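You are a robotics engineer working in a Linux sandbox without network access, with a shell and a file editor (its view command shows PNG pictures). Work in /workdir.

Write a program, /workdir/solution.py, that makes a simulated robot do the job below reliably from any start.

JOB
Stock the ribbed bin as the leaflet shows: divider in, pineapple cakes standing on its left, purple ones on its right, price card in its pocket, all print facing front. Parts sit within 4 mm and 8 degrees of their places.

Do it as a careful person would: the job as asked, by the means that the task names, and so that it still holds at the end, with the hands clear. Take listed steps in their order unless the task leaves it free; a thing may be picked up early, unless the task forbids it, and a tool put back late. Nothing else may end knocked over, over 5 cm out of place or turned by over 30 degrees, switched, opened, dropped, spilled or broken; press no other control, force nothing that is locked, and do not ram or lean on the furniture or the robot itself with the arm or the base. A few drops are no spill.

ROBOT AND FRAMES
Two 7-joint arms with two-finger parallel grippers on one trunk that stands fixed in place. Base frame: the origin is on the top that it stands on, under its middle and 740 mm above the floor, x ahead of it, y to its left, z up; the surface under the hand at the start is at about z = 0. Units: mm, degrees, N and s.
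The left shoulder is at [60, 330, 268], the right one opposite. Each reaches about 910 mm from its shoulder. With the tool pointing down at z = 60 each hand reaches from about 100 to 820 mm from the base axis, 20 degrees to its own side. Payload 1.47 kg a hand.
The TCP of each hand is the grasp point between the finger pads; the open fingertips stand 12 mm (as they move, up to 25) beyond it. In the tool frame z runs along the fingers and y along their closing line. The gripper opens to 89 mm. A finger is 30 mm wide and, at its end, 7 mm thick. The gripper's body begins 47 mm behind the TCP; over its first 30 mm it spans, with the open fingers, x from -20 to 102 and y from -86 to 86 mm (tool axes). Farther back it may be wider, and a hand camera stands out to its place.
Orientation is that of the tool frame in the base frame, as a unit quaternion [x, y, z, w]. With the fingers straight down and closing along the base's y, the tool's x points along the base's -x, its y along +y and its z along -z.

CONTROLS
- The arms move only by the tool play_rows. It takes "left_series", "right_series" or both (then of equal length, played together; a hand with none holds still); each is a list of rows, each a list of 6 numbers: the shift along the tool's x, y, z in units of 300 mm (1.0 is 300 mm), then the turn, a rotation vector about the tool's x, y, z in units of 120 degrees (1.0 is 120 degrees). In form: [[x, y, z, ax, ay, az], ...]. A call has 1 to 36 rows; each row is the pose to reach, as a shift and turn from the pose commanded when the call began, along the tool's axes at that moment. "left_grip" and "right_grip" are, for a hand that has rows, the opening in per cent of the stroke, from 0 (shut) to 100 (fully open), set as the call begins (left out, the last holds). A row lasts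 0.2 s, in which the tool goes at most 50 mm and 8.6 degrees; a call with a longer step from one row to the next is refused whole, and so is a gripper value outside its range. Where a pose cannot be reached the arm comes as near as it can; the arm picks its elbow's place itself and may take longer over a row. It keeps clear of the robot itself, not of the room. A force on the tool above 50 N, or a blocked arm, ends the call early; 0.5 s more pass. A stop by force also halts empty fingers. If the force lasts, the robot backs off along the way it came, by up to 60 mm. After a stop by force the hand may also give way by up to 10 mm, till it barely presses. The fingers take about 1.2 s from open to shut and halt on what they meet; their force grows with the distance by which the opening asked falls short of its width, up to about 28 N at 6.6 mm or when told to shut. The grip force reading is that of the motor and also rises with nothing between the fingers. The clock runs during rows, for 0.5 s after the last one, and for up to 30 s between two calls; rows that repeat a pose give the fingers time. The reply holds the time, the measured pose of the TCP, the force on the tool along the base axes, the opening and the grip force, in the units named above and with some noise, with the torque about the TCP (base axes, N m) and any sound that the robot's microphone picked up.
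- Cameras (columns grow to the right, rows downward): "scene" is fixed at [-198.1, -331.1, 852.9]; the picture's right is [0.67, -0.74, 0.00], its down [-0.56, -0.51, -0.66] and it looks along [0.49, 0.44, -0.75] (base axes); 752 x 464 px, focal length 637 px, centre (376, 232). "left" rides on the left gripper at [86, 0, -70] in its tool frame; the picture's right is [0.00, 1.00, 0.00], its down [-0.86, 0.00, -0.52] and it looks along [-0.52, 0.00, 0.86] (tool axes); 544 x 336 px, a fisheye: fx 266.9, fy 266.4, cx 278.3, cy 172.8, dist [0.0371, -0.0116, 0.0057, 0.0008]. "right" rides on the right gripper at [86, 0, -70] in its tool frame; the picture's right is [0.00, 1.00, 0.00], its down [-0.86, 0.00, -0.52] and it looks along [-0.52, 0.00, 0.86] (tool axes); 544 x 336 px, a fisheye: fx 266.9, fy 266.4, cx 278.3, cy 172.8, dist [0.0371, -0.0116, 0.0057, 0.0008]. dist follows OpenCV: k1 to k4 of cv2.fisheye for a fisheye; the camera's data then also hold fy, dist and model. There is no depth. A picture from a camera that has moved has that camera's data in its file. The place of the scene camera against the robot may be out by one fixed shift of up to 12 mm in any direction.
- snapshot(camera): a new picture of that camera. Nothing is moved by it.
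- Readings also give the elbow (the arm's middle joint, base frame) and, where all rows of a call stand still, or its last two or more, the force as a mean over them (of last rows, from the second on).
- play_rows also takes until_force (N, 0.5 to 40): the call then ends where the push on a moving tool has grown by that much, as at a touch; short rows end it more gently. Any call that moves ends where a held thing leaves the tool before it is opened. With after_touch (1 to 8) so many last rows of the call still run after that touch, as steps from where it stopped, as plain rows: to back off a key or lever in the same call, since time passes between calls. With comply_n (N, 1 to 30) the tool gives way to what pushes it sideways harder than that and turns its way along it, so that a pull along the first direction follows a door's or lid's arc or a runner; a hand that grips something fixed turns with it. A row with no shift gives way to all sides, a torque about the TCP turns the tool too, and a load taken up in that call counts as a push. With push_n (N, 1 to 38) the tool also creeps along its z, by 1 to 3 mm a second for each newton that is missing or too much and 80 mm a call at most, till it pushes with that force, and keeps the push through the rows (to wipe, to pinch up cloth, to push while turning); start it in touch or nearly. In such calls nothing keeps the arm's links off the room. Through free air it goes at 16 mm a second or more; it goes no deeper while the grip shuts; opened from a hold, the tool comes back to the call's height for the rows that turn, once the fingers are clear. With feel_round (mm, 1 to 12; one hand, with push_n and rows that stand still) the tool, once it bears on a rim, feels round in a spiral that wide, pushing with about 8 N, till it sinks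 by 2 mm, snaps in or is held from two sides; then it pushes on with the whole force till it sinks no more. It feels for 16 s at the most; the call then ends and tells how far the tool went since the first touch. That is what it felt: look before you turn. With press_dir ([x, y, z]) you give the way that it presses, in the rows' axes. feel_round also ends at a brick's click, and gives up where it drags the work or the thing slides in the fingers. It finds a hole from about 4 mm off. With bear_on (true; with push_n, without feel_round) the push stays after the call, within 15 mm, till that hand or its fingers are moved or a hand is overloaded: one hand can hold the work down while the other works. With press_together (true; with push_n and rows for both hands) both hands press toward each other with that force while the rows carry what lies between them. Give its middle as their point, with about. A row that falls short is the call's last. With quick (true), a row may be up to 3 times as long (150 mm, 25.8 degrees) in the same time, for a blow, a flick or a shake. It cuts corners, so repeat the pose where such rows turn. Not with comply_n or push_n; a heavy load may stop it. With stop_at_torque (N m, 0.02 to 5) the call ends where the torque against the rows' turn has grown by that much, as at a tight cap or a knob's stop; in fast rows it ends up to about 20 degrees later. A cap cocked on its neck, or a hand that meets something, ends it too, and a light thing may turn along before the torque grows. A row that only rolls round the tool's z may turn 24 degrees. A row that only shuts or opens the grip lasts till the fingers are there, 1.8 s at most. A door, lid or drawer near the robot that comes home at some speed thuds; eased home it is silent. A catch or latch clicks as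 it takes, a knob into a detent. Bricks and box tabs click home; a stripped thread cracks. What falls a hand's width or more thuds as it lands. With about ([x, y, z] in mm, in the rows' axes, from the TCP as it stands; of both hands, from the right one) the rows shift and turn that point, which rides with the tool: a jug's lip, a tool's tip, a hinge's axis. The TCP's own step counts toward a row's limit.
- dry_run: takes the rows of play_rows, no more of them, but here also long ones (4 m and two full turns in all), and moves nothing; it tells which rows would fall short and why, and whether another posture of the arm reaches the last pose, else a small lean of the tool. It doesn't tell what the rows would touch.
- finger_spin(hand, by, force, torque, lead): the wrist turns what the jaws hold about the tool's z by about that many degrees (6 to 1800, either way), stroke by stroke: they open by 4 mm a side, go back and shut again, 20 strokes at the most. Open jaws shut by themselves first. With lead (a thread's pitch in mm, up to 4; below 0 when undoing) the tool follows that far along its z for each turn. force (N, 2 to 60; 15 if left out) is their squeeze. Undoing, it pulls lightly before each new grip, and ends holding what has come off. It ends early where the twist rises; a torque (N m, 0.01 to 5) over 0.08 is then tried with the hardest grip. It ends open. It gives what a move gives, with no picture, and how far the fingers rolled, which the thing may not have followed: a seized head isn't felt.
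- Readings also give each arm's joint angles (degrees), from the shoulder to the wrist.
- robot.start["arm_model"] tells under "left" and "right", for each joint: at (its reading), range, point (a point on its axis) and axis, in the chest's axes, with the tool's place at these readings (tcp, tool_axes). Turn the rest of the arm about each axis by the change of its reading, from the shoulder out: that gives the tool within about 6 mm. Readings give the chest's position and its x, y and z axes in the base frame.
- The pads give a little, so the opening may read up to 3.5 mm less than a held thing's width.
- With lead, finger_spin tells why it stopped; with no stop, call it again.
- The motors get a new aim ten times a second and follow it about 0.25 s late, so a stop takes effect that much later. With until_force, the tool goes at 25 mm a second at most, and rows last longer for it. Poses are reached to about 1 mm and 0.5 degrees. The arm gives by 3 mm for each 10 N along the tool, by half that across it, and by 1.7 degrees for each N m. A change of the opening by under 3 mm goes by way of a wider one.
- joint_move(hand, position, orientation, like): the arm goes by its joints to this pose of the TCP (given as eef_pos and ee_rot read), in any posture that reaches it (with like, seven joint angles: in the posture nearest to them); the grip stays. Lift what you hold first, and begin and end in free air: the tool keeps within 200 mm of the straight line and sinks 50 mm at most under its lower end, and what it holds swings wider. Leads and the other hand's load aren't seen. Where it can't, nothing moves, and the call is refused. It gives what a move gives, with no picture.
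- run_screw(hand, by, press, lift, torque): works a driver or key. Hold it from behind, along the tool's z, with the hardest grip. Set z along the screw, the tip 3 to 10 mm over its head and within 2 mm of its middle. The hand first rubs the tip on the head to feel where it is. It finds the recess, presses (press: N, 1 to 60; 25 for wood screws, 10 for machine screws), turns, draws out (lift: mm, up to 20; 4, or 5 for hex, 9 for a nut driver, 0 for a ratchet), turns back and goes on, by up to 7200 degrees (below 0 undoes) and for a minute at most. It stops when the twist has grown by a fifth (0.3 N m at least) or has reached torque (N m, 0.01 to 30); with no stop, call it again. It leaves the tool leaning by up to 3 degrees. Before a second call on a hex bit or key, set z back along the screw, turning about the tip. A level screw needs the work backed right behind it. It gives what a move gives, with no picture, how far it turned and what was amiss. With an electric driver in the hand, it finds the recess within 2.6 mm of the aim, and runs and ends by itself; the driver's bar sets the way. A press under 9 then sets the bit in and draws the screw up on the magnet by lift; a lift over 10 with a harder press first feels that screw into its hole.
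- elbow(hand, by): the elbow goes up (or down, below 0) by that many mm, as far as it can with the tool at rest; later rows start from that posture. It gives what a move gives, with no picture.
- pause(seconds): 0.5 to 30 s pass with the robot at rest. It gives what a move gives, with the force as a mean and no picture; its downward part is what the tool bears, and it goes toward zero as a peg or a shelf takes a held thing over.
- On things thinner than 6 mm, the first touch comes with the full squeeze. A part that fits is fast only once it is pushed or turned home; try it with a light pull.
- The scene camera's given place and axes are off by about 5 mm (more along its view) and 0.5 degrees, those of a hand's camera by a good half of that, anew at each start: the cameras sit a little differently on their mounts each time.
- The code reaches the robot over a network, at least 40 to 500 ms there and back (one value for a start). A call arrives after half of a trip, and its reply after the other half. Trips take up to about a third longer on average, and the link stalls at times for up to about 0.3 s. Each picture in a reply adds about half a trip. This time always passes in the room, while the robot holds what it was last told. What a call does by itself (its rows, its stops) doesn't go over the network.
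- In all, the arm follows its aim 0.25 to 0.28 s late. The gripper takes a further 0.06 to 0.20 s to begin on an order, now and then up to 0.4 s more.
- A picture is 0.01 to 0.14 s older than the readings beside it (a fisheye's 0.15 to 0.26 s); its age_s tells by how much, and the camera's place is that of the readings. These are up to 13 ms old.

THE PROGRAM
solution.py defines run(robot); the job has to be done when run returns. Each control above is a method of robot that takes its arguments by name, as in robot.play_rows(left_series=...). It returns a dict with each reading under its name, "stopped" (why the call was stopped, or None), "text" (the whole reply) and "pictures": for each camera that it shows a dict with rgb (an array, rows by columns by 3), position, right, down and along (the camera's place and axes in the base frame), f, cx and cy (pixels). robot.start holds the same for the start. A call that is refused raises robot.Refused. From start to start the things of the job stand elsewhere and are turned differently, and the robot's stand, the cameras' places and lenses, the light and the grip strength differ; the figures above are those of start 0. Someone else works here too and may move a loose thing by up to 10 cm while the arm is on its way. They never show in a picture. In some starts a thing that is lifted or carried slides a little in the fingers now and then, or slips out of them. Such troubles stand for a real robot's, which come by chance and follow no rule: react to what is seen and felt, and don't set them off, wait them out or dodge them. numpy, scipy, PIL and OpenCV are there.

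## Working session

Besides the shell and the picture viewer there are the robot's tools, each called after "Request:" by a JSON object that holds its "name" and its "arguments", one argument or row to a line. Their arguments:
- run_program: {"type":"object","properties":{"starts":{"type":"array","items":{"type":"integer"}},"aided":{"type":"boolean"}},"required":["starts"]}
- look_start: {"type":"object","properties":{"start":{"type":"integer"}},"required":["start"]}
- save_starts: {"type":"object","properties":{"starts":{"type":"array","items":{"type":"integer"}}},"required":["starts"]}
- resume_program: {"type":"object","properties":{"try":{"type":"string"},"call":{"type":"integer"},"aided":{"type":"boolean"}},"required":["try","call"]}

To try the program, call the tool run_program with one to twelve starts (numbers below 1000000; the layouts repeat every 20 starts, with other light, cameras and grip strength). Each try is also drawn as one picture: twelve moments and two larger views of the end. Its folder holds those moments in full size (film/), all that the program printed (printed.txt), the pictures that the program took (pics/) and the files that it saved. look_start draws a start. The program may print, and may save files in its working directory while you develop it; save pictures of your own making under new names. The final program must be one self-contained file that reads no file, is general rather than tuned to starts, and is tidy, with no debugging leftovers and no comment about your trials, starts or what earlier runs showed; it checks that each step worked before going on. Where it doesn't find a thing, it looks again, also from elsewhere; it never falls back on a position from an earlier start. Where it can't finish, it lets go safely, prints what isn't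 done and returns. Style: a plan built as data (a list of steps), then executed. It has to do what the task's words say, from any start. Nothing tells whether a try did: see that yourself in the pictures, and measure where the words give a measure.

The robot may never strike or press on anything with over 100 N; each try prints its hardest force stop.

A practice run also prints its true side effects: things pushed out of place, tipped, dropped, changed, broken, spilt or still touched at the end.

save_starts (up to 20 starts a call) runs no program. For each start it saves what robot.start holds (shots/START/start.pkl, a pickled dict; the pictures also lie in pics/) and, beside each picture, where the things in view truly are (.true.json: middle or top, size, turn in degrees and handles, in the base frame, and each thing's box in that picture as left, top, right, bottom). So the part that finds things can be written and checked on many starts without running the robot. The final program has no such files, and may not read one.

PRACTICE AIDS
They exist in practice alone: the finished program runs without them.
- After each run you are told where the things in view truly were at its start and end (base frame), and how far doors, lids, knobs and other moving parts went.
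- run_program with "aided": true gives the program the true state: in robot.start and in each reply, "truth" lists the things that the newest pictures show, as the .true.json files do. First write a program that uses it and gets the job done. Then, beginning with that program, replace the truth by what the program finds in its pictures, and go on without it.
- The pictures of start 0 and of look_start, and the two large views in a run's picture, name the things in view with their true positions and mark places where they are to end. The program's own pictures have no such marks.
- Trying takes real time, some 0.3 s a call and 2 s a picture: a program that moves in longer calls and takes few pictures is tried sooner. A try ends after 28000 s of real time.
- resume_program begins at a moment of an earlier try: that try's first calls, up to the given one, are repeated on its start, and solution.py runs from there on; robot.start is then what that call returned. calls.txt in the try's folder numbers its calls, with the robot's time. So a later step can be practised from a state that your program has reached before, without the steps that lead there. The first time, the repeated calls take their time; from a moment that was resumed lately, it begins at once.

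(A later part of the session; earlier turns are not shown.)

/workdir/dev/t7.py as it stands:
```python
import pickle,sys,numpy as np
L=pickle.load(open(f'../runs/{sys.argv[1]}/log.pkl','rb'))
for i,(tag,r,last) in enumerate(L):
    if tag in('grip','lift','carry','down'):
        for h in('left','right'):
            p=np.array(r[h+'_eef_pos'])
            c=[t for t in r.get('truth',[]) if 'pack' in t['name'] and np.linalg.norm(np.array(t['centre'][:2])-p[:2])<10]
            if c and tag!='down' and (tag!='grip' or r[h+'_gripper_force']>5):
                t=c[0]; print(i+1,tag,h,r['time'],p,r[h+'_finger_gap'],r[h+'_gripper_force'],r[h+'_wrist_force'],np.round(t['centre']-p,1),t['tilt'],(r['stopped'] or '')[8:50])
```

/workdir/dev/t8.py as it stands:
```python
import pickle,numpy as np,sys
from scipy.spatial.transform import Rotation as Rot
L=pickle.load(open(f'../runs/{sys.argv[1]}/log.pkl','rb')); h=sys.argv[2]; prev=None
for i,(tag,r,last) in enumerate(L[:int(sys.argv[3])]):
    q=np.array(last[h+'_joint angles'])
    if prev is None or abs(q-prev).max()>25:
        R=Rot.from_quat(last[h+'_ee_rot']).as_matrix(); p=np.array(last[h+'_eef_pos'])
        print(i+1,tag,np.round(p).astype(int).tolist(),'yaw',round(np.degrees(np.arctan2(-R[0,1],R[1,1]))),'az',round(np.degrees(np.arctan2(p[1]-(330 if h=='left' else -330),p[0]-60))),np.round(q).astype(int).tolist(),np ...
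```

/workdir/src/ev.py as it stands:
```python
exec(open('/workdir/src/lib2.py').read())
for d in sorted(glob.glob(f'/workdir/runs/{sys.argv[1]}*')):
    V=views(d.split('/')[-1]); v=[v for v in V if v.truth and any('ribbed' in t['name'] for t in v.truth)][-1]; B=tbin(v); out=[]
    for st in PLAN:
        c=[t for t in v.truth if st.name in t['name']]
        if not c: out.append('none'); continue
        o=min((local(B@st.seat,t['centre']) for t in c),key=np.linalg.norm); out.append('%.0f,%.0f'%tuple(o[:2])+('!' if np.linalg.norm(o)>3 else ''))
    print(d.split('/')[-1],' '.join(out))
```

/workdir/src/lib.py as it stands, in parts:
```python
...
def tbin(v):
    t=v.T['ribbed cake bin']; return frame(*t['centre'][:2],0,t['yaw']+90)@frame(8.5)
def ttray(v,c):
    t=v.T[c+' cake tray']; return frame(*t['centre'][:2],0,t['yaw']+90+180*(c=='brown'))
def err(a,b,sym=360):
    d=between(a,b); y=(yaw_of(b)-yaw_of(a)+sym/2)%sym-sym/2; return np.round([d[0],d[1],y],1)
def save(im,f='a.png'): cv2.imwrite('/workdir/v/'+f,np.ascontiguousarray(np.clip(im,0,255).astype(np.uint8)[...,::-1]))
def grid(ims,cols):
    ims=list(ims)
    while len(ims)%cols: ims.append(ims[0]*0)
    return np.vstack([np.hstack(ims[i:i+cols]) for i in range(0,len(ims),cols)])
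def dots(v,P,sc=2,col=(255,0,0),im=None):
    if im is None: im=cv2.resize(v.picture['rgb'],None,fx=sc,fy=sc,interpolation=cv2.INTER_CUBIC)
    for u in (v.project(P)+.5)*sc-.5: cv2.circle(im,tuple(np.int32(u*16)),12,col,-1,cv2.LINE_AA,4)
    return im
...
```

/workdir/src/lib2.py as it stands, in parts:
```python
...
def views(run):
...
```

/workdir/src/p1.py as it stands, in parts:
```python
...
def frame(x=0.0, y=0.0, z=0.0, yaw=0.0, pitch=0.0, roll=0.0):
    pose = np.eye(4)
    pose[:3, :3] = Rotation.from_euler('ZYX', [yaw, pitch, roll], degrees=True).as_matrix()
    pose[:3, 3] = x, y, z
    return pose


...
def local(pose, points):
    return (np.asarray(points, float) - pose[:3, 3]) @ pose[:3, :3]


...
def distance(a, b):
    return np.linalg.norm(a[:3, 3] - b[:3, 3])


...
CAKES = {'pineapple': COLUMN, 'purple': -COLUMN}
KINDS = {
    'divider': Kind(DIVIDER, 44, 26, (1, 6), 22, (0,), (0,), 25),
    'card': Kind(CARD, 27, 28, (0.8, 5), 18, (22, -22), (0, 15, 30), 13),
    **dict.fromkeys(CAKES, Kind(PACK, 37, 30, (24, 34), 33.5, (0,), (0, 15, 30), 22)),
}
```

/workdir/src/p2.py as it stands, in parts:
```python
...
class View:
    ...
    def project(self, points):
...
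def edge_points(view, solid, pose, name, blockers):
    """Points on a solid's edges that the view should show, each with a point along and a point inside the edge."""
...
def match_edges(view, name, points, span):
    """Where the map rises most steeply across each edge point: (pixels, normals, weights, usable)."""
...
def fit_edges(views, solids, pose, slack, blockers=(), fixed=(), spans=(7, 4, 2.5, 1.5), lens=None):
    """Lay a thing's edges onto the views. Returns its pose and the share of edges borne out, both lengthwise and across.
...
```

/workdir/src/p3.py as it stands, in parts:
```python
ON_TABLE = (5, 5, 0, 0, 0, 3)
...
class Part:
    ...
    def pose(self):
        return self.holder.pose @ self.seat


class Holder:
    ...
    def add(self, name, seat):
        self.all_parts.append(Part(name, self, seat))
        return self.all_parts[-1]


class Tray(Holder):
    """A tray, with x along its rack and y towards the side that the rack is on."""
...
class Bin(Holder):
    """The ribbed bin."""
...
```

```bash
cd /workdir; ls runs/017_start301 runs/017_start301/film | head -40; cat runs/017_start305/printed.txt | grep -v '^====' | cut -c1-260 | tail -40; cat src/lib.py | head -60; nproc; free -g
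```

```text
runs/017_start301:
calls.txt
film
film.png
log.pkl
pics
printed.txt
solution.py

runs/017_start301/film:
00_0s.png
01_25s.png
02_47s.png
03_71s.png
04_99s.png
05_127s.png
06_155s.png
07_194s.png
08_241s.png
09_299s.png
10_372s.png
11_445s.png
    stock brown tray [335.2, 410.7, 0.0, 179.8]: pi'(-88,35.0|1.2) pu'(-44,35.0|0.9) pi(0,35.0|1.7) pi'(44,35.0|0.8) pu'(88,35.0|0.8) di(0,-66.0|0.0)
    pick divider [335.1, 476.2, 52.0, 89.8] left 90 0 -> True gap 3.4 t=82
    stock bin [291.4, 150.6, 0.0, -11.2]: di(-5,0.0|0.0)
Done: divider in its guides
    pick pineapple [291.0, -94.8, 45.0, 0.3] right -90 0 -> True gap 29.9 t=125
Done: pineapple cake in slot 5 from the front
    pick pineapple [378.6, -94.9, 45.0, 0.1] right -90 0 -> True gap 29.8 t=154
    measure pineapple True [44.0, 55.8, 41.0, 0.0]
Done: pineapple cake in slot 4 from the front
    LOST SIGHT of brown tray
    measure pineapple False [0.0, 35.0, 45.0, 0.0]
    stock brown tray [335.1, 410.4, 0.0, 179.9]: pi'(-88,35.0|2.5) pu'(-44,35.0|1.8) pi(0,35.0|3.3) pi'(44,35.0|1.7) pu'(88,35.0|1.4)
    pick pineapple [335.0, 375.4, 45.0, 179.9] left 90 0 -> False gap 87.9 t=195
    pick pineapple [290.9, 375.8, 45.0, -0.2] left 90 0 -> True gap 30.1 t=205
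Done: pineapple cake in slot 3 from the front
   #138 g.pick.can_reach left hand would fall short: row 1 (row 1: the arm would meet the robot's body; short by 67.0 mm and 53.0 degrees; another posture of the arm reaches the last pose)
    pick pineapple [334.9, 375.9, 45.0, 180.0] left 90 0 -> True gap 30.1 t=236
    measure pineapple True [-44.0, 55.5, 41.0, 0.0]
Done: pineapple cake in slot 2 from the front
    pick pineapple [422.7, 375.5, 45.0, -0.1] left 90 0 -> True gap 29.9 t=268
Done: pineapple cake in slot 1 from the front
    pick purple [422.6, -95.0, 45.0, 0.3] right -90 0 -> True gap 30.0 t=304
Done: purple cake in slot 5 from the front
    pick purple [334.6, -95.0, 45.0, 0.3] right -90 0 -> True gap 30.1 t=333
Done: purple cake in slot 4 from the front
    pick purple [247.5, -94.1, 45.0, -179.8] right -90 0 -> True gap 29.9 t=364
    measure purple True [0.0, -51.0, 41.0, 0.0]
    measure purple True [0.0, -51.0, 41.0, 0.0]
    pick purple [281.4, 100.6, 41.0, -11.2] left 90 0 -> True gap 30.2 t=400
    measure purple True [0.0, -56.5, 41.0, 0.0]
Done: purple cake in slot 3 from the front
    pick purple [247.4, 375.4, 45.0, -0.1] left 90 0 -> True gap 30.0 t=429
Done: purple cake in slot 2 from the front
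    pick purple [378.8, 375.8, 45.0, -0.1] left 90 0 -> True gap 29.9 t=460
Done: purple cake in slot 1 from the front
    pick card [335.3, -193.9, 37.0, -89.8] right -90 15 -> True gap 1.7 t=494
   #293 place.travel REFUSED it found no way there; nothing moved
   #294 place.travel.move t=503 at [154.1, 154.1, 188.3] STOP  ['right hand out of reach, approached as far as the arm can: row 21 (row 21: the arm would meet the other arm; short by 4.']
Stopped: the card can be neither placed nor put back. Not done: price card in its pocket
calls 325
import pickle,glob,time
for f in ('p1','p2','p3'): exec(open(f'/workdir/src/{f}.py').read())
def load(run):
    L=pickle.load(open(f'/workdir/runs/{run}/log.pkl','rb')); out=[]; lens={c:Lens() for c in('left','right','scene')}; T={}
    for i,(tag,rep,last) in enumerate(L):
        for t in rep.get('truth',[]): T[t['name']]=t
        for c,p in rep.get('pictures',{}).items():
            v=View(p,lens[c]); v.cam,v.tag,v.k,v.last,v.truth,v.T=c,tag,i+1,last,rep.get('truth'),dict(T); out.append(v)
    return out
def tbin(v):
    t=v.T['ribbed cake bin']; return frame(*t['centre'][:2],0,t['yaw']+90)@frame(8.5)
def ttray(v,c):
    t=v.T[c+' cake tray']; return frame(*t['centre'][:2],0,t['yaw']+90+180*(c=='brown'))
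def err(a,b,sym=360):
    d=between(a,b); y=(yaw_of(b)-yaw_of(a)+sym/2)%sym-sym/2; return np.round([d[0],d[1],y],1)
def save(im,f='a.png'): cv2.imwrite('/workdir/v/'+f,np.ascontiguousarray(np.clip(im,0,255).astype(np.uint8)[...,::-1]))
def grid(ims,cols):
    ims=list(ims)
    while len(ims)%cols: ims.append(ims[0]*0)
    return np.vstack([np.hstack(ims[i:i+cols]) for i in range(0,len(ims),cols)])
def dots(v,P,sc=2,col=(255,0,0),im=None):
    if im is None: im=cv2.resize(v.picture['rgb'],None,fx=sc,fy=sc,interpolation=cv2.INTER_CUBIC)
    for u in (v.project(P)+.5)*sc-.5: cv2.circle(im,tuple(np.int32(u*16)),12,col,-1,cv2.LINE_AA,4)
    return im
RUNS=['013_start111','013_start114','013_start118','013_start215','011_start0']
def loadc(run):
    V=load(run); M=pickle.load(open('/workdir/src/mount.pkl','rb'))
    for v in V:
        if (run,v.cam) in M: v.lens.mount=M[run,v.cam]
    return V
def tpart(t):
    return frame(*t['centre'],t['yaw']+90)
def tpacks(v,kind='pack'):
    return [t for t in (v.truth or []) if kind in t['name'] and 'pack' in t['name']]
def chroma(v):
    red, green, blue = cv2.split((cv2.GaussianBlur(v.rgb, (0, 0), 0.6) + 2) / v.lens.table.astype(np.float32))
    total = red + green + blue
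    warm, cool = (red - green) / total, (blue - (red + green) / 2) / total
    return np.degrees(np.arctan2(cool, warm)), np.hypot(warm, cool), total/3
2
               total        used        free      shared  buff/cache   available
Mem:               3           0           3           0           0           3
Swap:              0           0           0
```

View /workdir/start0/pics/000_scene.png

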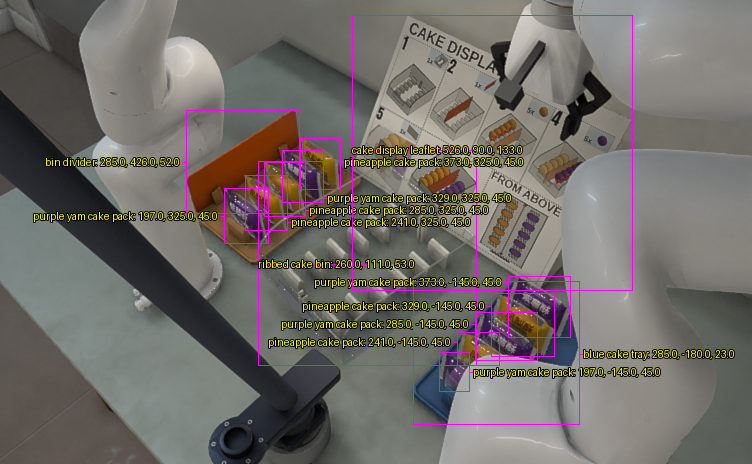

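```bash
cd /workdir; grep -v '^====' runs/017_start318/printed.txt | cut -c1-220 | tail -32; grep -v '^====' runs/017_start301/printed.txt | cut -c1-220 | tail -22; cat src/t8.py | head -50; cat src/ev2.py
```

```text
    stock blue tray [384.6, -130.3, 0.0, -0.3]: pu'(-88,35.0|1.7) pi(-44,35.0|2.1) pu(0,35.0|2.5) pi(44,35.0|2.2) pu(88,35.0|1.7) ca(0,-65.0|0.0)
    pick pineapple [428.8, -95.5, 45.0, -0.3] right 90 0 -> False gap 87.8 t=118
    LOST SIGHT of blue tray
    measure pineapple False [44.0, 35.0, 45.0, 0.0]
    stock blue tray [384.8, -130.2, 0.0, -0.3]: pu'(-88,35.0|2.5) pi(-44,35.0|3.1) pu(0,35.0|3.7) pi(44,35.0|3.3) pu(88,35.0|2.6) ca(-0,-65.0|0.0)
    pick pineapple [429.0, -95.5, 45.0, -0.3] right 90 0 -> False gap 88.2 t=136
    LOST SIGHT of blue tray
    measure pineapple False [44.0, 35.0, 45.0, 0.0]
    stock blue tray [384.6, -130.2, 0.0, -0.3]: pu'(-88,35.0|3.4) pi(-44,35.0|4.2) pu(0,35.0|5.0) pi(44,35.0|4.3) pu(88,35.0|3.5) ca(-0,-65.0|0.0)
    pick pineapple [428.8, -95.5, 45.0, -0.3] right 90 0 -> False gap 88.8 t=154
    LOST SIGHT of blue tray
    measure pineapple False [44.0, 35.0, 45.0, 0.0]
    stock blue tray [384.9, -130.4, 0.0, -0.4]: pu'(-88,35.0|4.2) pi(-44,35.0|5.3) pu(0,35.0|6.2) pi(44,35.0|5.4) pu(88,35.0|4.3) ca(-0,-65.0|0.0)
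    pick pineapple [429.2, -95.7, 45.0, -0.4] right 90 0 -> False gap 87.3 t=172
    LOST SIGHT of blue tray
    measure pineapple False [44.0, 35.0, 45.0, 0.0]
    stock blue tray [384.6, -130.2, 0.0, -0.3]: pu'(-88,35.0|5.1) pi(-44,35.0|6.5) pu(0,35.0|7.4) pi(44,35.0|6.4) pu(88,35.0|5.2) ca(-0,-65.0|0.0)
    pick pineapple [428.7, -95.4, 45.0, -0.3] right 90 0 -> False gap 88.1 t=189
    LOST SIGHT of blue tray
    measure pineapple False [44.0, 35.0, 45.0, 0.0]
    stock blue tray [384.4, -130.4, 0.0, -0.3]: pu'(-88,35.0|5.9) pi(-44,35.0|7.7) pu(0,35.0|8.5) pi(44,35.0|7.5) pu(88,35.0|6.1) ca(0,-65.0|0.0)
    pick pineapple [428.6, -95.6, 45.0, -0.3] right 90 0 -> False gap 88.3 t=207
    LOST SIGHT of blue tray
    measure pineapple False [44.0, 35.0, 45.0, 0.0]
    stock blue tray [384.7, -130.4, 0.0, -0.4]: pu'(-88,35.0|6.7) pi(-44,35.0|8.8) pu(0,35.0|9.8) pi(44,35.0|8.6) pu(88,35.0|6.9) ca(-0,-65.0|0.0)
    pick pineapple [428.9, -95.6, 45.0, -0.4] right 90 0 -> False gap 88.1 t=224
    LOST SIGHT of blue tray
    measure pineapple False [44.0, 35.0, 45.0, 0.0]
    stock blue tray [384.7, -130.3, 0.0, -0.3]: pu'(-88,35.0|7.5) pi(-44,35.0|9.8) pu(0,35.0|11.1) pi(44,35.0|9.6) pu(88,35.0|7.8) ca(-0,-65.0|0.0)
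    pick pineapple [428.9, -95.5, 45.0, -0.3] right 90 0 -> False gap 88.9 t=242
Stopped: the pineapple does not go in. Not done: pineapple cake in slot 5 from the front; pineapple cake in slot 4 from the front; pineapple cake in slot 3 from the front; pineapple cake in slot 2 from the front; pineapp
calls 151
Done: pineapple cake in slot 3 from the front
   #128 g.pick.can_reach left hand would fall short: row 1 (row 1: the arm would meet the robot's body; short by 81.0 mm and 58.0 degrees; another posture of the arm reaches the last pose)
    pick pineapple [376.9, 403.1, 45.0, 177.4] left 90 0 -> True gap 30.0 t=209
Done: pineapple cake in slot 2 from the front
    pick pineapple [333.1, 405.4, 45.0, -2.5] left 90 0 -> True gap 30.1 t=237
Done: pineapple cake in slot 1 from the front
    pick purple [296.9, -94.6, 45.0, -179.8] right -90 0 -> True gap 30.1 t=270
    measure purple True [88.0, -55.5, 41.0, 0.0]
Done: purple cake in slot 5 from the front
    pick purple [472.6, -96.1, 45.0, 0.2] right -90 0 -> True gap 30.1 t=296
Done: purple cake in slot 4 from the front
    pick purple [384.7, -96.0, 45.0, 0.2] right -90 0 -> True gap 30.1 t=326
    measure purple True [0.0, -51.5, 41.0, 0.0]
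Done: purple cake in slot 3 from the front
    pick purple [421.1, 401.1, 45.0, -2.5] left 90 0 -> True gap 30.1 t=359
Done: purple cake in slot 2 from the front
    pick purple [288.9, 407.2, 45.0, -2.5] left 90 0 -> True gap 30.3 t=385
Done: purple cake in slot 1 from the front
    pick card [385.1, -195.1, 37.0, -89.9] right -90 0 -> True gap 1.5 t=418
    stock bin [364.7, 124.8, 0.0, -4.4]: pu(88,-55.5|1.6) pi(88,54.0|1.4) pu(0,-51.5|2.2) pi(44,56.5|2.3) pu(44,-54.0|1.6) pi(0,54.0|3.0) pu(-44,-54.0|1.8) pi(-44,54.0|2.6) pi(-88,54.0|2.1) pu(-88,-54.0|2.2) di(-4,-0.0|0
Stopped: no card is to be found. Not done: price card in its pocket
calls 284
src=open('t7.py').read().split("if __name__")[0]; exec(src)
def show(v,h,pose,held,sc=1.5,span=1.5):
    im=cv2.resize(v.picture['rgb'],None,fx=sc,fy=sc,interpolation=cv2.INTER_CUBIC)
    hiding=[(s,pose@w) for s,w in h.blockers]+held
    for solid,where,name in h.edges:
        P=edge_points(v,solid,pose@where,name,hiding)
        if not len(P): continue
        px,n,w,u=match_edges(v,name,P,span); d=((v.project(P[:,0])-px)*n).sum(1); ok=(abs(d)<.8)&(w>0)
        if (u&ok).any(): dots(v,P[u&ok,0],sc,(0,255,0),im)
        if (u&~ok).any(): dots(v,P[u&~ok,0],sc,(255,0,0),im)
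    return im
if __name__=='__main__':
  L=[]
  for run in RUNS[:4]:
    for v in loadc(run):
        if v.tag.split()[0] in('held','placed'):
            H,parts,held=world(v); h=H[0]; p,s=fit_edges([v],h.edges,h.pose,ON_TABLE,h.blockers,held); L.append((s,run,v.k,v,h,p,held))
  L.sort(key=lambda e:e[0]); print([(round(e[0],2),e[1],e[2]) for e in L[:8]])
  save(grid([show(*e[3:]) for e in (L[0],L[1],L[2],L[5])],2))
exec(open('/workdir/src/lib2.py').read())
for d in sorted(glob.glob(f'/workdir/runs/{sys.argv[1]}*')):
    L=log(d.split('/')[-1]); print(d[-12:]); snaps=[k for k,l in enumerate(L) if l[0]=='snapshot']
    def near(k,p):
        c=[t for t in L[k][3]['truth'] if any(n in t['name'] for n in KINDS)]; return min(c,key=lambda t:np.linalg.norm(np.array(t['centre'])-p))
    for k,(name,tag,kw,r) in enumerate(L):
        h='left' if 'left_series' in kw else 'right'
        if tag.endswith('pick.grip.move') and kw.get(h+'_grip')==0:
            p=np.array(r[h+'_eef_pos']); R=Rotation.from_quat(r[h+'_ee_rot']).as_matrix(); Y=frame(yaw=heading(R[:,1])-90)[:3,:3]; t=near(max(s for s in snaps if s<k),p-[0,0,30])
            line='%3d %-6s %-5s pick(cam,side,z) %s'%(k,t['name'][:6],h,np.round((t['centre']-p)@Y*[-1,1,1],1))
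        if tag.endswith('place.grip.move'):
            p=np.array(L[k-1][3][h+'_eef_pos']); R=Rotation.from_quat(r[h+'_ee_rot']).as_matrix(); Y=frame(yaw=heading(R[:,1])-90)[:3,:3]; s=min(s for s in snaps if s>k); t=near(s,p-[0,0,30])
            b=[x for x in L[s][3]['truth'] if 'ribbed' in x['name']]
            if not b: continue
            B=frame(*b[0]['centre'][:2],0,b[0]['yaw']+90)@frame(8.5); g=min((B@st.seat for st in PLAN),key=lambda G:np.linalg.norm(G[:3,3]-t['centre']))[:3,3]
            print(line,'| goal-tcp',np.round((g-p)@Y*[-1,1,1],1),'pack-tcp',np.round((t['centre']-p)@Y*[-1,1,1],1),'off',np.round((t['centre']-g)@Y*[-1,1,1],1)[:2],'cam',round(heading(R[:,0])))
```

View /workdir/runs/017_start301/film.png

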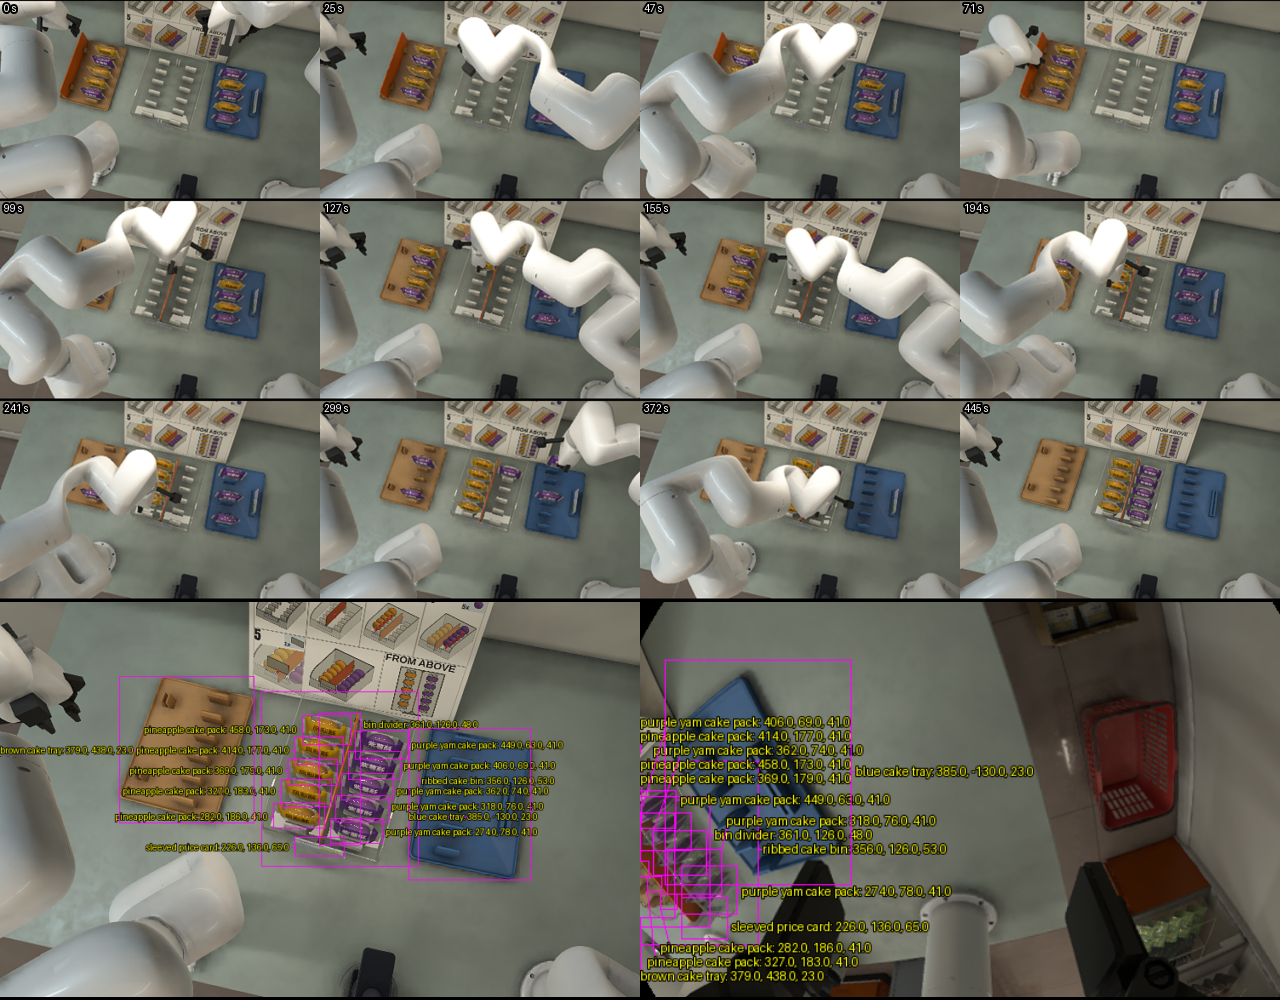

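```bash
cd /workdir/src; cat t7.py | head -40; cat > t9.py <<'EOF'
exec(open('/workdir/src/lib2.py').read())
def kind_of(t):
    return next((n for n in KINDS if n in t['name']),None)
def world(v):
    """holders with parts from the truth of this picture"""
    parts=[]; H={'bin':Bin(parts),'blue':Tray('blue',parts),'brown':Tray('brown',parts)}
    T={t['name']:t for t in v.truth}; T={**v.T,**T}; v.T=T
    H['bin'].pose=tbin(v) if 'ribbed cake bin' in T else None
    for c in('blue','brown'): H[c].pose=ttray(v,c) if c+' cake tray' in T else None
    held=[]
    for t in v.truth:
        n=kind_of(t)
        if not n: continue
        P=frame(*t['centre'],t['yaw']+90)
        best=None
        for h in H.values():
            if h.pose is None: continue
            for s in (h.slots if n in CAKES else [h.stands[n]]):
                d=distance(h.pose@s,P)
                if d<12: best=(h,s)
        if best:
            h,s=best; h.add(n,s@frame(y=local(h.pose@s,P[:3,3])[1])).truth=t
        else: held.append((KINDS[n].solid,P))
    return H,parts,held
def show(v,h,pose,held,sc=1.5,span=1.5):
    im=cv2.resize(v.picture['rgb'],None,fx=sc,fy=sc,interpolation=cv2.INTER_CUBIC)
    hiding=[(s,pose@w) for s,w in h.blockers]+held
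    for solid,where,name in h.edges:
        P=edge_points(v,solid,pose@where,name,hiding)
        if not len(P): continue
        px,n,w,u=match_edges(v,name,P,span); d=((v.project(P[:,0])-px)*n).sum(1); ok=(abs(d)<.8)&(w>0)
        if (u&ok).any(): dots(v,P[u&ok,0],sc,(0,255,0),im)
        if (u&~ok).any(): dots(v,P[u&~ok,0],sc,(255,0,0),im)
    return im
def nearest_holder(v,H):
    p=np.array(v.last[v.cam+'_eef_pos'])
    return min((h for h in H.values() if h.pose is not None),key=lambda h:np.linalg.norm(h.pose[:2,3]-p[:2]))
if __name__=='__main__':
  L=[]
  for d in sorted(glob.glob(f'/workdir/runs/{sys.argv[1]}*')):
    run=d.split('/')[-1]
    for v in views(run):
        if v.tag.split('.')[-2:] in (['pick','look'],['place','look']) or v.tag in('look','g.look'):
            H,parts,held=world(v); h=nearest_holder(v,H)
            p,s=fit_edges([v],h.edges,h.pose@frame(1,-1,0,.3),ON_TABLE,h.blockers,held,spans=(6,4,3,2,1.5)); L.append((s,run,v.k,v.tag,h.name,err(h.pose,p),v,h,p,held))
  L.sort(key=lambda e:e[0])
  for e in L[:16]: print(round(e[0],2),*e[1:6])
  for n in ('bin','blue tray','brown tray'):
      E=np.array([e[5] for e in L if e[4]==n]); print(n,len(E),E.mean(0).round(2),E.std(0).round(2),abs(E).max(0))
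  save(grid([show(*e[6:]) for e in [L[int(i)] for i in (sys.argv[2:] or (0,1,2,3))]],2))
EOF
time python t9.py 017 0 8 9 10
```

```text
exec(open('lib.py').read())
import sys
def world(v):
    parts=[]; B=Bin(parts); B.pose=tbin(v); H=[B]
    for c in('blue','brown'):
        if c+' cake tray' in v.T: t=Tray(c,parts); t.pose=ttray(v,c); H.append(t)
    held=[]; tcp=np.array(v.last[v.cam+'_eef_pos'])
    for t in v.truth:
        n=[k for k in KINDS if k in t['name']]
        if not n: continue
        P=frame(*t['centre'],t['yaw']+(90 if n[0]!='divider' else 90 if t['size'][0]>100 else 0))
        if n[0]=='card': P=frame(*t['centre'],t['yaw']+(90 if t['size'][0]>50 else 0))
        if t['centre'][2]>100: held.append((KINDS[n[0]].solid,P)); continue
        h=min(H,key=lambda h:abs(local(h.pose,t['centre'])[1])); parts.append(Part(n[0],h,np.linalg.inv(h.pose)@P))
    return H,parts,held
if __name__=='__main__':
  rng=np.random.default_rng(0)
  for run in RUNS[:4]:
    V=loadc(run); res={}
    for v in V:
        w=v.tag.split()
        if w[0] not in('hover','held','placed','final','tray') or 'ribbed cake bin' not in v.T: continue
        H,parts,held=world(v); h=H[0] if w[0] in('held','placed','final') else min(H[1:],key=lambda h:np.linalg.norm(h.pose[:2,3]-v.eye[:2])); T=h.pose
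        p,s=fit_edges([v],h.edges,T@frame(1.5,-1.5,0,.5),ON_TABLE,h.blockers,held)
        wrong=max(fit_edges([v],h.edges,T@frame(*d),ON_TABLE,h.blockers,held)[1] for d in((25,0,0,0),(0,20,0,0),(44,10,0,0)))
        t0=time.time(); q=h.seek(v,T[:2,3]+rng.uniform(-70,70,2),130,yaw_of(T)+np.arange(-60,61,3)+1,held); dt=time.time()-t0
        res.setdefault(h.name+' '+(w[-1][:4] if h.name=='bin' else ''),[]).append([*err(T,p),s,wrong,99 if q is None else abs(err(T,q)).max(),dt])
        if w[-1] in CAKES and w[0] in('hover','placed'):
            tcp=np.array(v.last[v.cam+'_eef_pos']); pt=min([p for p in parts if p.name in CAKES],key=lambda p:np.linalg.norm(p.pose[:3,3]-tcp)); o=cake_offset(v,pt.name,pt.pose)
            res.setdefault('z pack',[]).append([facing([v],pt.pose)*10,colour_at(v,pt.name,pt.pose),colour_at(v,[k for k in CAKES if k!=pt.name][0],pt.pose),99 if o is None else o])
    print(run)
    for k,r in sorted(res.items()): r=np.array(r); print('  %-22s'%k,len(r),np.round(r.min(0),2)[:4],np.round(r.max(0),2)[:6])
0.39 017_start314 245 place.look bin [-0.4  0.7  0.5]
0.4 017_start305 108 g.pick.look brown tray [ 0.1 -0.5 -0.2]
0.4 017_start318 70 g.pick.look blue tray [ 0.1  1.  -0.5]
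0.4 017_start318 80 g.pick.look blue tray [ 0.2  1.  -0.3]
0.4 017_start318 90 g.pick.look blue tray [ 0.   1.3 -0.5]
0.4 017_start318 100 g.pick.look blue tray [ 0.2  1.  -0.3]
0.4 017_start318 110 g.pick.look blue tray [ 0.2  1.4 -0.4]
0.4 017_start318 120 g.pick.look blue tray [ 0.   0.7 -0.5]
0.4 017_start318 130 g.pick.look blue tray [ 0.1  1.2 -0.5]
0.4 017_start318 140 g.pick.look blue tray [-0.   1.3 -0.5]
0.42 017_start314 253 place.look bin [-0.4  1.   0.5]
0.42 017_start301 270 place.look bin [-0.3 -0.4  0.3]
0.5 017_start301 250 place.look bin [-0.7  0.6  0.2]
0.54 017_start314 305 place.look bin [-0.   0.7  0.4]
0.54 017_start314 236 g.pick.look brown tray [ 0.5 -0.1  0. ]
0.56 017_start301 232 place.look bin [-0.5  0.6  0.1]
bin 70 [-0.2   0.08  0.25] [0.35 0.6  0.31] [1.4 1.2 1.2]
blue tray 30 [0.04 0.25 0.07] [0.28 1.01 0.33] [0.8 1.6 0.5]
brown tray 22 [ 0.31 -0.33  0.09] [0.26 0.33 0.35] [0.8 0.9 1.1]
real	0m8.236s
user	0m6.255s
sys	0m2.149s
```

View /workdir/v/a.png

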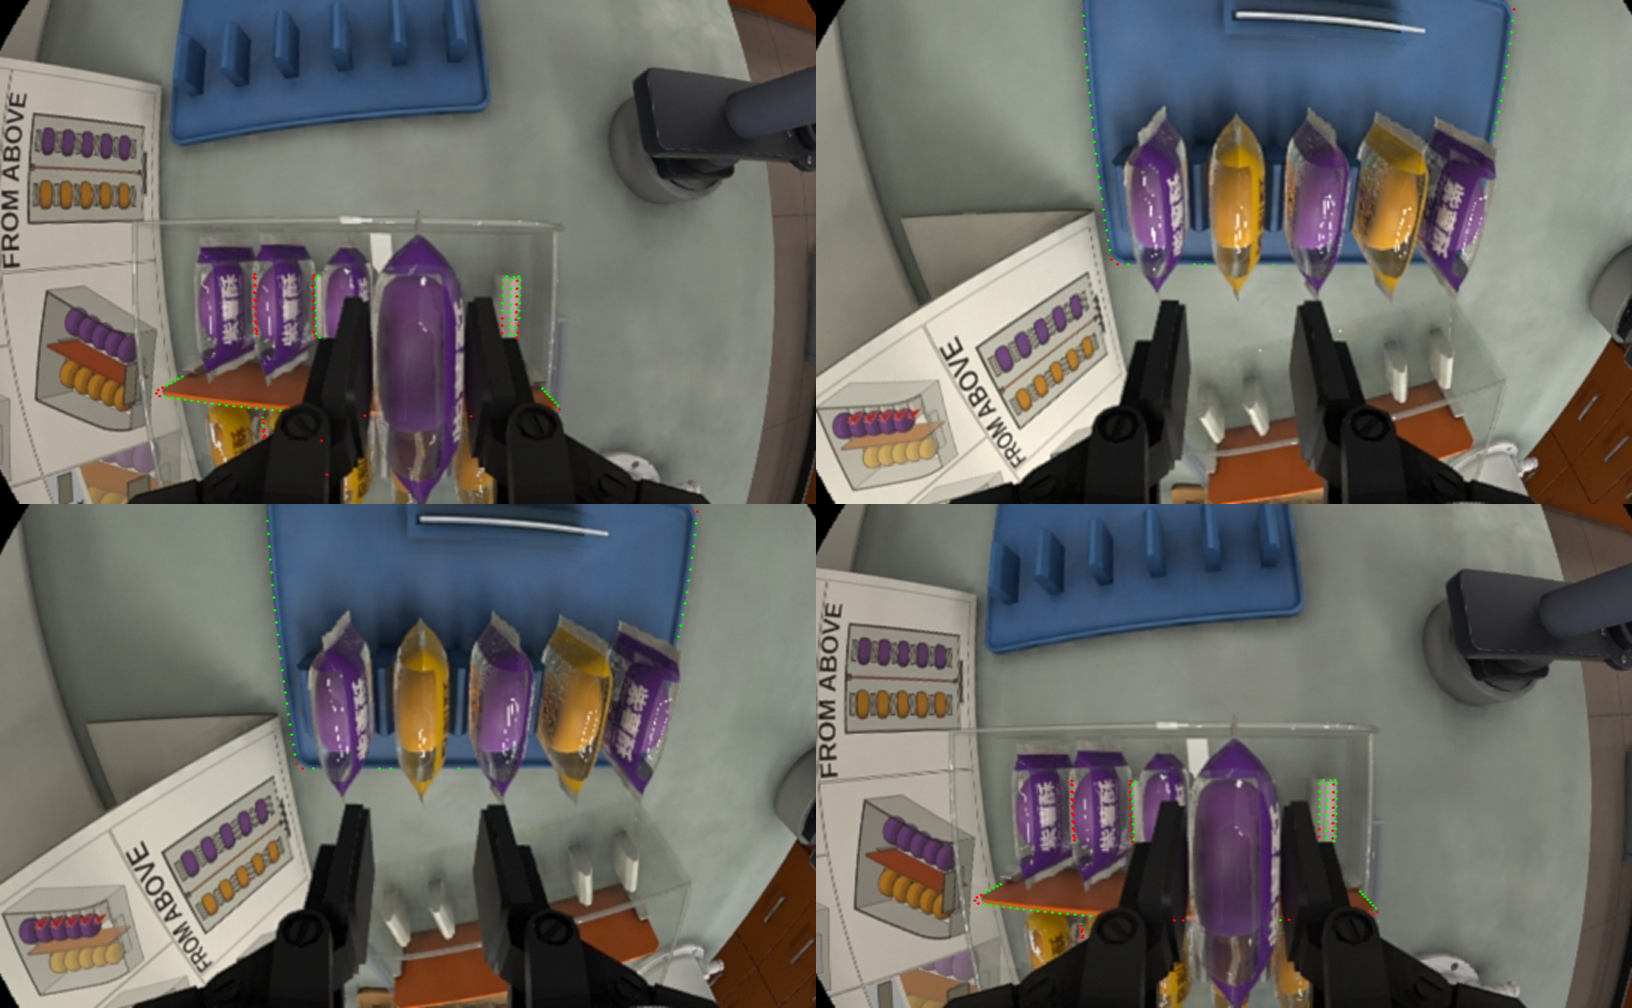

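```bash
cd /workdir/src; python ev2.py 017 | cut -c1-170; python ev.py 017
```

```text
017_start301
 51 bin di left  pick(cam,side,z) [ -0.3  -0.1 -26.5] | goal-tcp [ -1.6  -0.1 -26.5] pack-tcp [ -1.1  -0.5 -26.5] off [ 0.5 -0.4] cam -5
 75 pineap right pick(cam,side,z) [  1.1  -0.4 -29.7] | goal-tcp [  0.3  -0.3 -44.6] pack-tcp [  0.8  -1.2 -44.6] off [ 0.5 -0.9] cam 85
 93 pineap right pick(cam,side,z) [  0.8   0.4 -30.7] | goal-tcp [ -0.7   1.8 -29.5] pack-tcp [  1.    0.6 -29.5] off [ 1.7 -1.1] cam 86
113 pineap left  pick(cam,side,z) [  0.6  -0.3 -30.2] | goal-tcp [  0.7  -0.9 -29.9] pack-tcp [  0.7  -0.8 -29.9] off [0.1 0.2] cam -95
134 pineap left  pick(cam,side,z) [  0.1   0.8 -30.6] | goal-tcp [  0.1  -0.9 -30.5] pack-tcp [  0.1   0.5 -30.5] off [-0.   1.3] cam -95
152 pineap left  pick(cam,side,z) [  0.5   0.7 -29.9] | goal-tcp [  0.3   0.1 -30. ] pack-tcp [  1.    0.5 -30. ] off [0.8 0.4] cam -95
172 purple right pick(cam,side,z) [ -1.4   0.8 -30.7] | goal-tcp [ -0.4   0.7 -44.8] pack-tcp [ -1.2   0.3 -44.8] off [-0.8 -0.4] cam 85
190 purple right pick(cam,side,z) [  1.1   2.  -29.8] | goal-tcp [ -0.5   1.3 -29.6] pack-tcp [  0.9   0.6 -29.6] off [ 1.3 -0.7] cam 85
208 purple right pick(cam,side,z) [  1.4  -1.8 -30.6] | goal-tcp [ -0.7  -0.1 -30.5] pack-tcp [  1.8  -0.  -30.5] off [2.5 0. ] cam 85
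228 purple left  pick(cam,side,z) [ -0.9   1.2 -30.4] | goal-tcp [  0.5  -1.  -30.5] pack-tcp [ -0.1   0.  -30.5] off [-0.6  1. ] cam -95
246 purple left  pick(cam,side,z) [  0.1   0.7 -31.1] | goal-tcp [ -0.1  -0.9 -30.8] pack-tcp [ -0.   -1.8 -30.8] off [ 0.1 -0.9] cam -94
266 sleeve right pick(cam,side,z) [ 20.8  -0.4 -29. ] | goal-tcp [ 22.4  -0.8 -29. ] pack-tcp [ 21.   -0.4 -29. ] off [-1.4  0.4] cam 85
017_start305
 51 bin di left  pick(cam,side,z) [ -2.2   0.7 -25.6] | goal-tcp [ -1.4   0.  -25.7] pack-tcp [ -1.8   0.2 -25.7] off [-0.4  0.2] cam -11
 75 pineap right pick(cam,side,z) [ -1.   -0.4 -30.6] | goal-tcp [ -1.5  -0.2 -45.7] pack-tcp [ -1.1  -0.3 -45.7] off [ 0.4 -0.1] cam 79
 93 pineap right pick(cam,side,z) [  0.5  -0.6 -29.9] | goal-tcp [ -1.1  -0.  -29.9] pack-tcp [  0.3   1.9 -29.9] off [1.4 1.9] cam 79
123 pineap left  pick(cam,side,z) [  1.4  -0.  -30.2] | goal-tcp [  0.3  -0.3 -30.4] pack-tcp [  1.7   0.1 -30.4] off [1.5 0.4] cam -101
141 pineap left  pick(cam,side,z) [ -1.1   0.2 -30.4] | goal-tcp [  0.7  -0.9 -30.3] pack-tcp [ -1.4  -0.  -30.3] off [-2.1  0.9] cam -101
159 pineap left  pick(cam,side,z) [ -0.2  -0.5 -29.6] | goal-tcp [ -0.3  -0.5 -29.3] pack-tcp [  0.1   0.7 -29.3] off [0.4 1.2] cam -101
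179 purple right pick(cam,side,z) [ -0.    1.2 -31. ] | goal-tcp [ -0.3   0.2 -44.4] pack-tcp [  0.   -0.3 -44.4] off [ 0.3 -0.5] cam 79
197 purple right pick(cam,side,z) [ -1.3  -0.1 -29.8] | goal-tcp [  0.3  -0.2 -29.6] pack-tcp [ -1.5   0.9 -29.6] off [-1.8  1.1] cam 79
215 purple right pick(cam,side,z) [  0.9   0.8 -29.9] | goal-tcp [ -1.6   0.7 -32.4] pack-tcp [  0.9   0.1 -32.4] off [ 2.6 -0.5] cam 79
235 purple left  pick(cam,side,z) [  2.2  -0.6 -29.8] | goal-tcp [ -0.5  -0.  -29.7] pack-tcp [  1.7  -1.4 -29.7] off [ 2.1 -1.4] cam -101
253 purple left  pick(cam,side,z) [  0.    1.2 -30.4] | goal-tcp [ -0.   -0.3 -30.2] pack-tcp [  0.1   1.6 -30.2] off [0.1 1.9] cam -101
271 purple left  pick(cam,side,z) [  0.7   1.4 -29.4] | goal-tcp [  0.1   0.  -34.8] pack-tcp [  0.4   0.6 -34.8] off [0.3 0.6] cam -101
017_start314
 51 bin di left  pick(cam,side,z) [  0.7   0.  -25.3] | goal-tcp [  0.1   0.2 -25.1] pack-tcp [  0.6  -0.2 -25.1] off [ 0.5 -0.4] cam -4
 75 pineap right pick(cam,side,z) [  0.6   0.9 -30.5] | goal-tcp [  0.    2.  -44.5] pack-tcp [  0.6   1.2 -44.5] off [ 0.5 -0.9] cam 86
 93 pineap right pick(cam,side,z) [ -0.5   0.1 -30.7] | goal-tcp [  0.6   1.5 -30.6] pack-tcp [ -0.7   0.5 -30.6] off [-1.3 -0.9] cam 86
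113 pineap left  pick(cam,side,z) [  0.2  -0.2 -29.3] | goal-tcp [  0.6  -0.8 -29. ] pack-tcp [ -0.3  -0.6 -29. ] off [-0.9  0.2] cam -94
131 pineap left  pick(cam,side,z) [ -0.    0.6 -30.1] | goal-tcp [  0.8  -0.7 -30.1] pack-tcp [ -0.3  -0.3 -30.1] off [-1.1  0.4] cam -94
149 pineap left  pick(cam,side,z) [  0.5   0.3 -32.6] | goal-tcp [  0.9  -0.6 -32.6] pack-tcp [  0.2  -0.  -32.6] off [-0.7  0.5] cam 86
169 purple right pick(cam,side,z) [  1.3   1.9 -29.1] | goal-tcp [ -0.4   0.1 -44.8] pack-tcp [  0.8  -0.5 -44.8] off [ 1.2 -0.5] cam 86
187 purple right pick(cam,side,z) [  0.5  -0.7 -29.6] | goal-tcp [  0.7  -1.2 -29.5] pack-tcp [  0.2   0.3 -29.5] off [-0.5  1.4] cam 86
205 purple right pick(cam,side,z) [  0.8   1.8 -30.3] | goal-tcp [ -0.2  -1.  -30.4] pack-tcp [  1.4   0.1 -30.4] off [1.6 1.1] cam 86
241 purple left  pick(cam,side,z) [  1.1  -0.9 -36.1] | goal-tcp [  0.2   0.7 -36.1] pack-tcp [  1.4   0.5 -36.1] off [ 1.3 -0.2] cam -95
283 purple left  pick(cam,side,z) [  2.2   1.3 -30.9] | goal-tcp [ -0.2   0.2 -34.1] pack-tcp [  1.9   0.1 -34.1] off [ 2.1 -0.1] cam -95
301 sleeve left  pick(cam,side,z) [-21.6   0.1 -28.3] | goal-tcp [-22.5   0.4 -28.2] pack-tcp [-21.2  -0.  -28.2] off [ 1.4 -0.4] cam -95
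017_start318
 51 bin di left  pick(cam,side,z) [ -1.1  -0.4 -25.3] | goal-tcp [  0.1   0.3 -25.3] pack-tcp [ -0.4  -0.2 -25.3] off [-0.6 -0.6] cam 17
017_start301 0,-0 1,2 1,2 -0,-0 2,0 1,-1 2,-1 2,2 2,3! 2,1 2,-1 0,-1
017_start305 -0,0 1,-0 1,1 2,-1 1,1 -0,-0 0,1 1,-2 2,-3! 1,-1 -1,-0 247,-329!
017_start314 1,-1 1,1 1,-1 2,1 2,1 1,-1 1,1 1,-1 1,2 2,-1 0,-3! 0,-1
017_start318 -1,-1 -23,181! 21,181! 65,181! 25,208! 69,208! -125,-187! -81,-187! -37,-187! -117,-141! -73,-141! 193,344!
```

```bash
cd /workdir/src; cat > t10.py <<'EOF'
exec(open('/workdir/src/t9.py').read().split("if __name__")[0])
ims=[]
for run in ('017_start301','017_start314'):
    V=views(run)
    for v in V[-3:]:
        im=cv2.resize(v.picture['rgb'],None,fx=1,fy=1); cv2.putText(im,'%d %s'%(v.k,v.tag),(3,12),0,.45,(255,0,0)); ims.append(im)
save(grid(ims,3))
EOF
python t10.py
```

```text
(no output)
```

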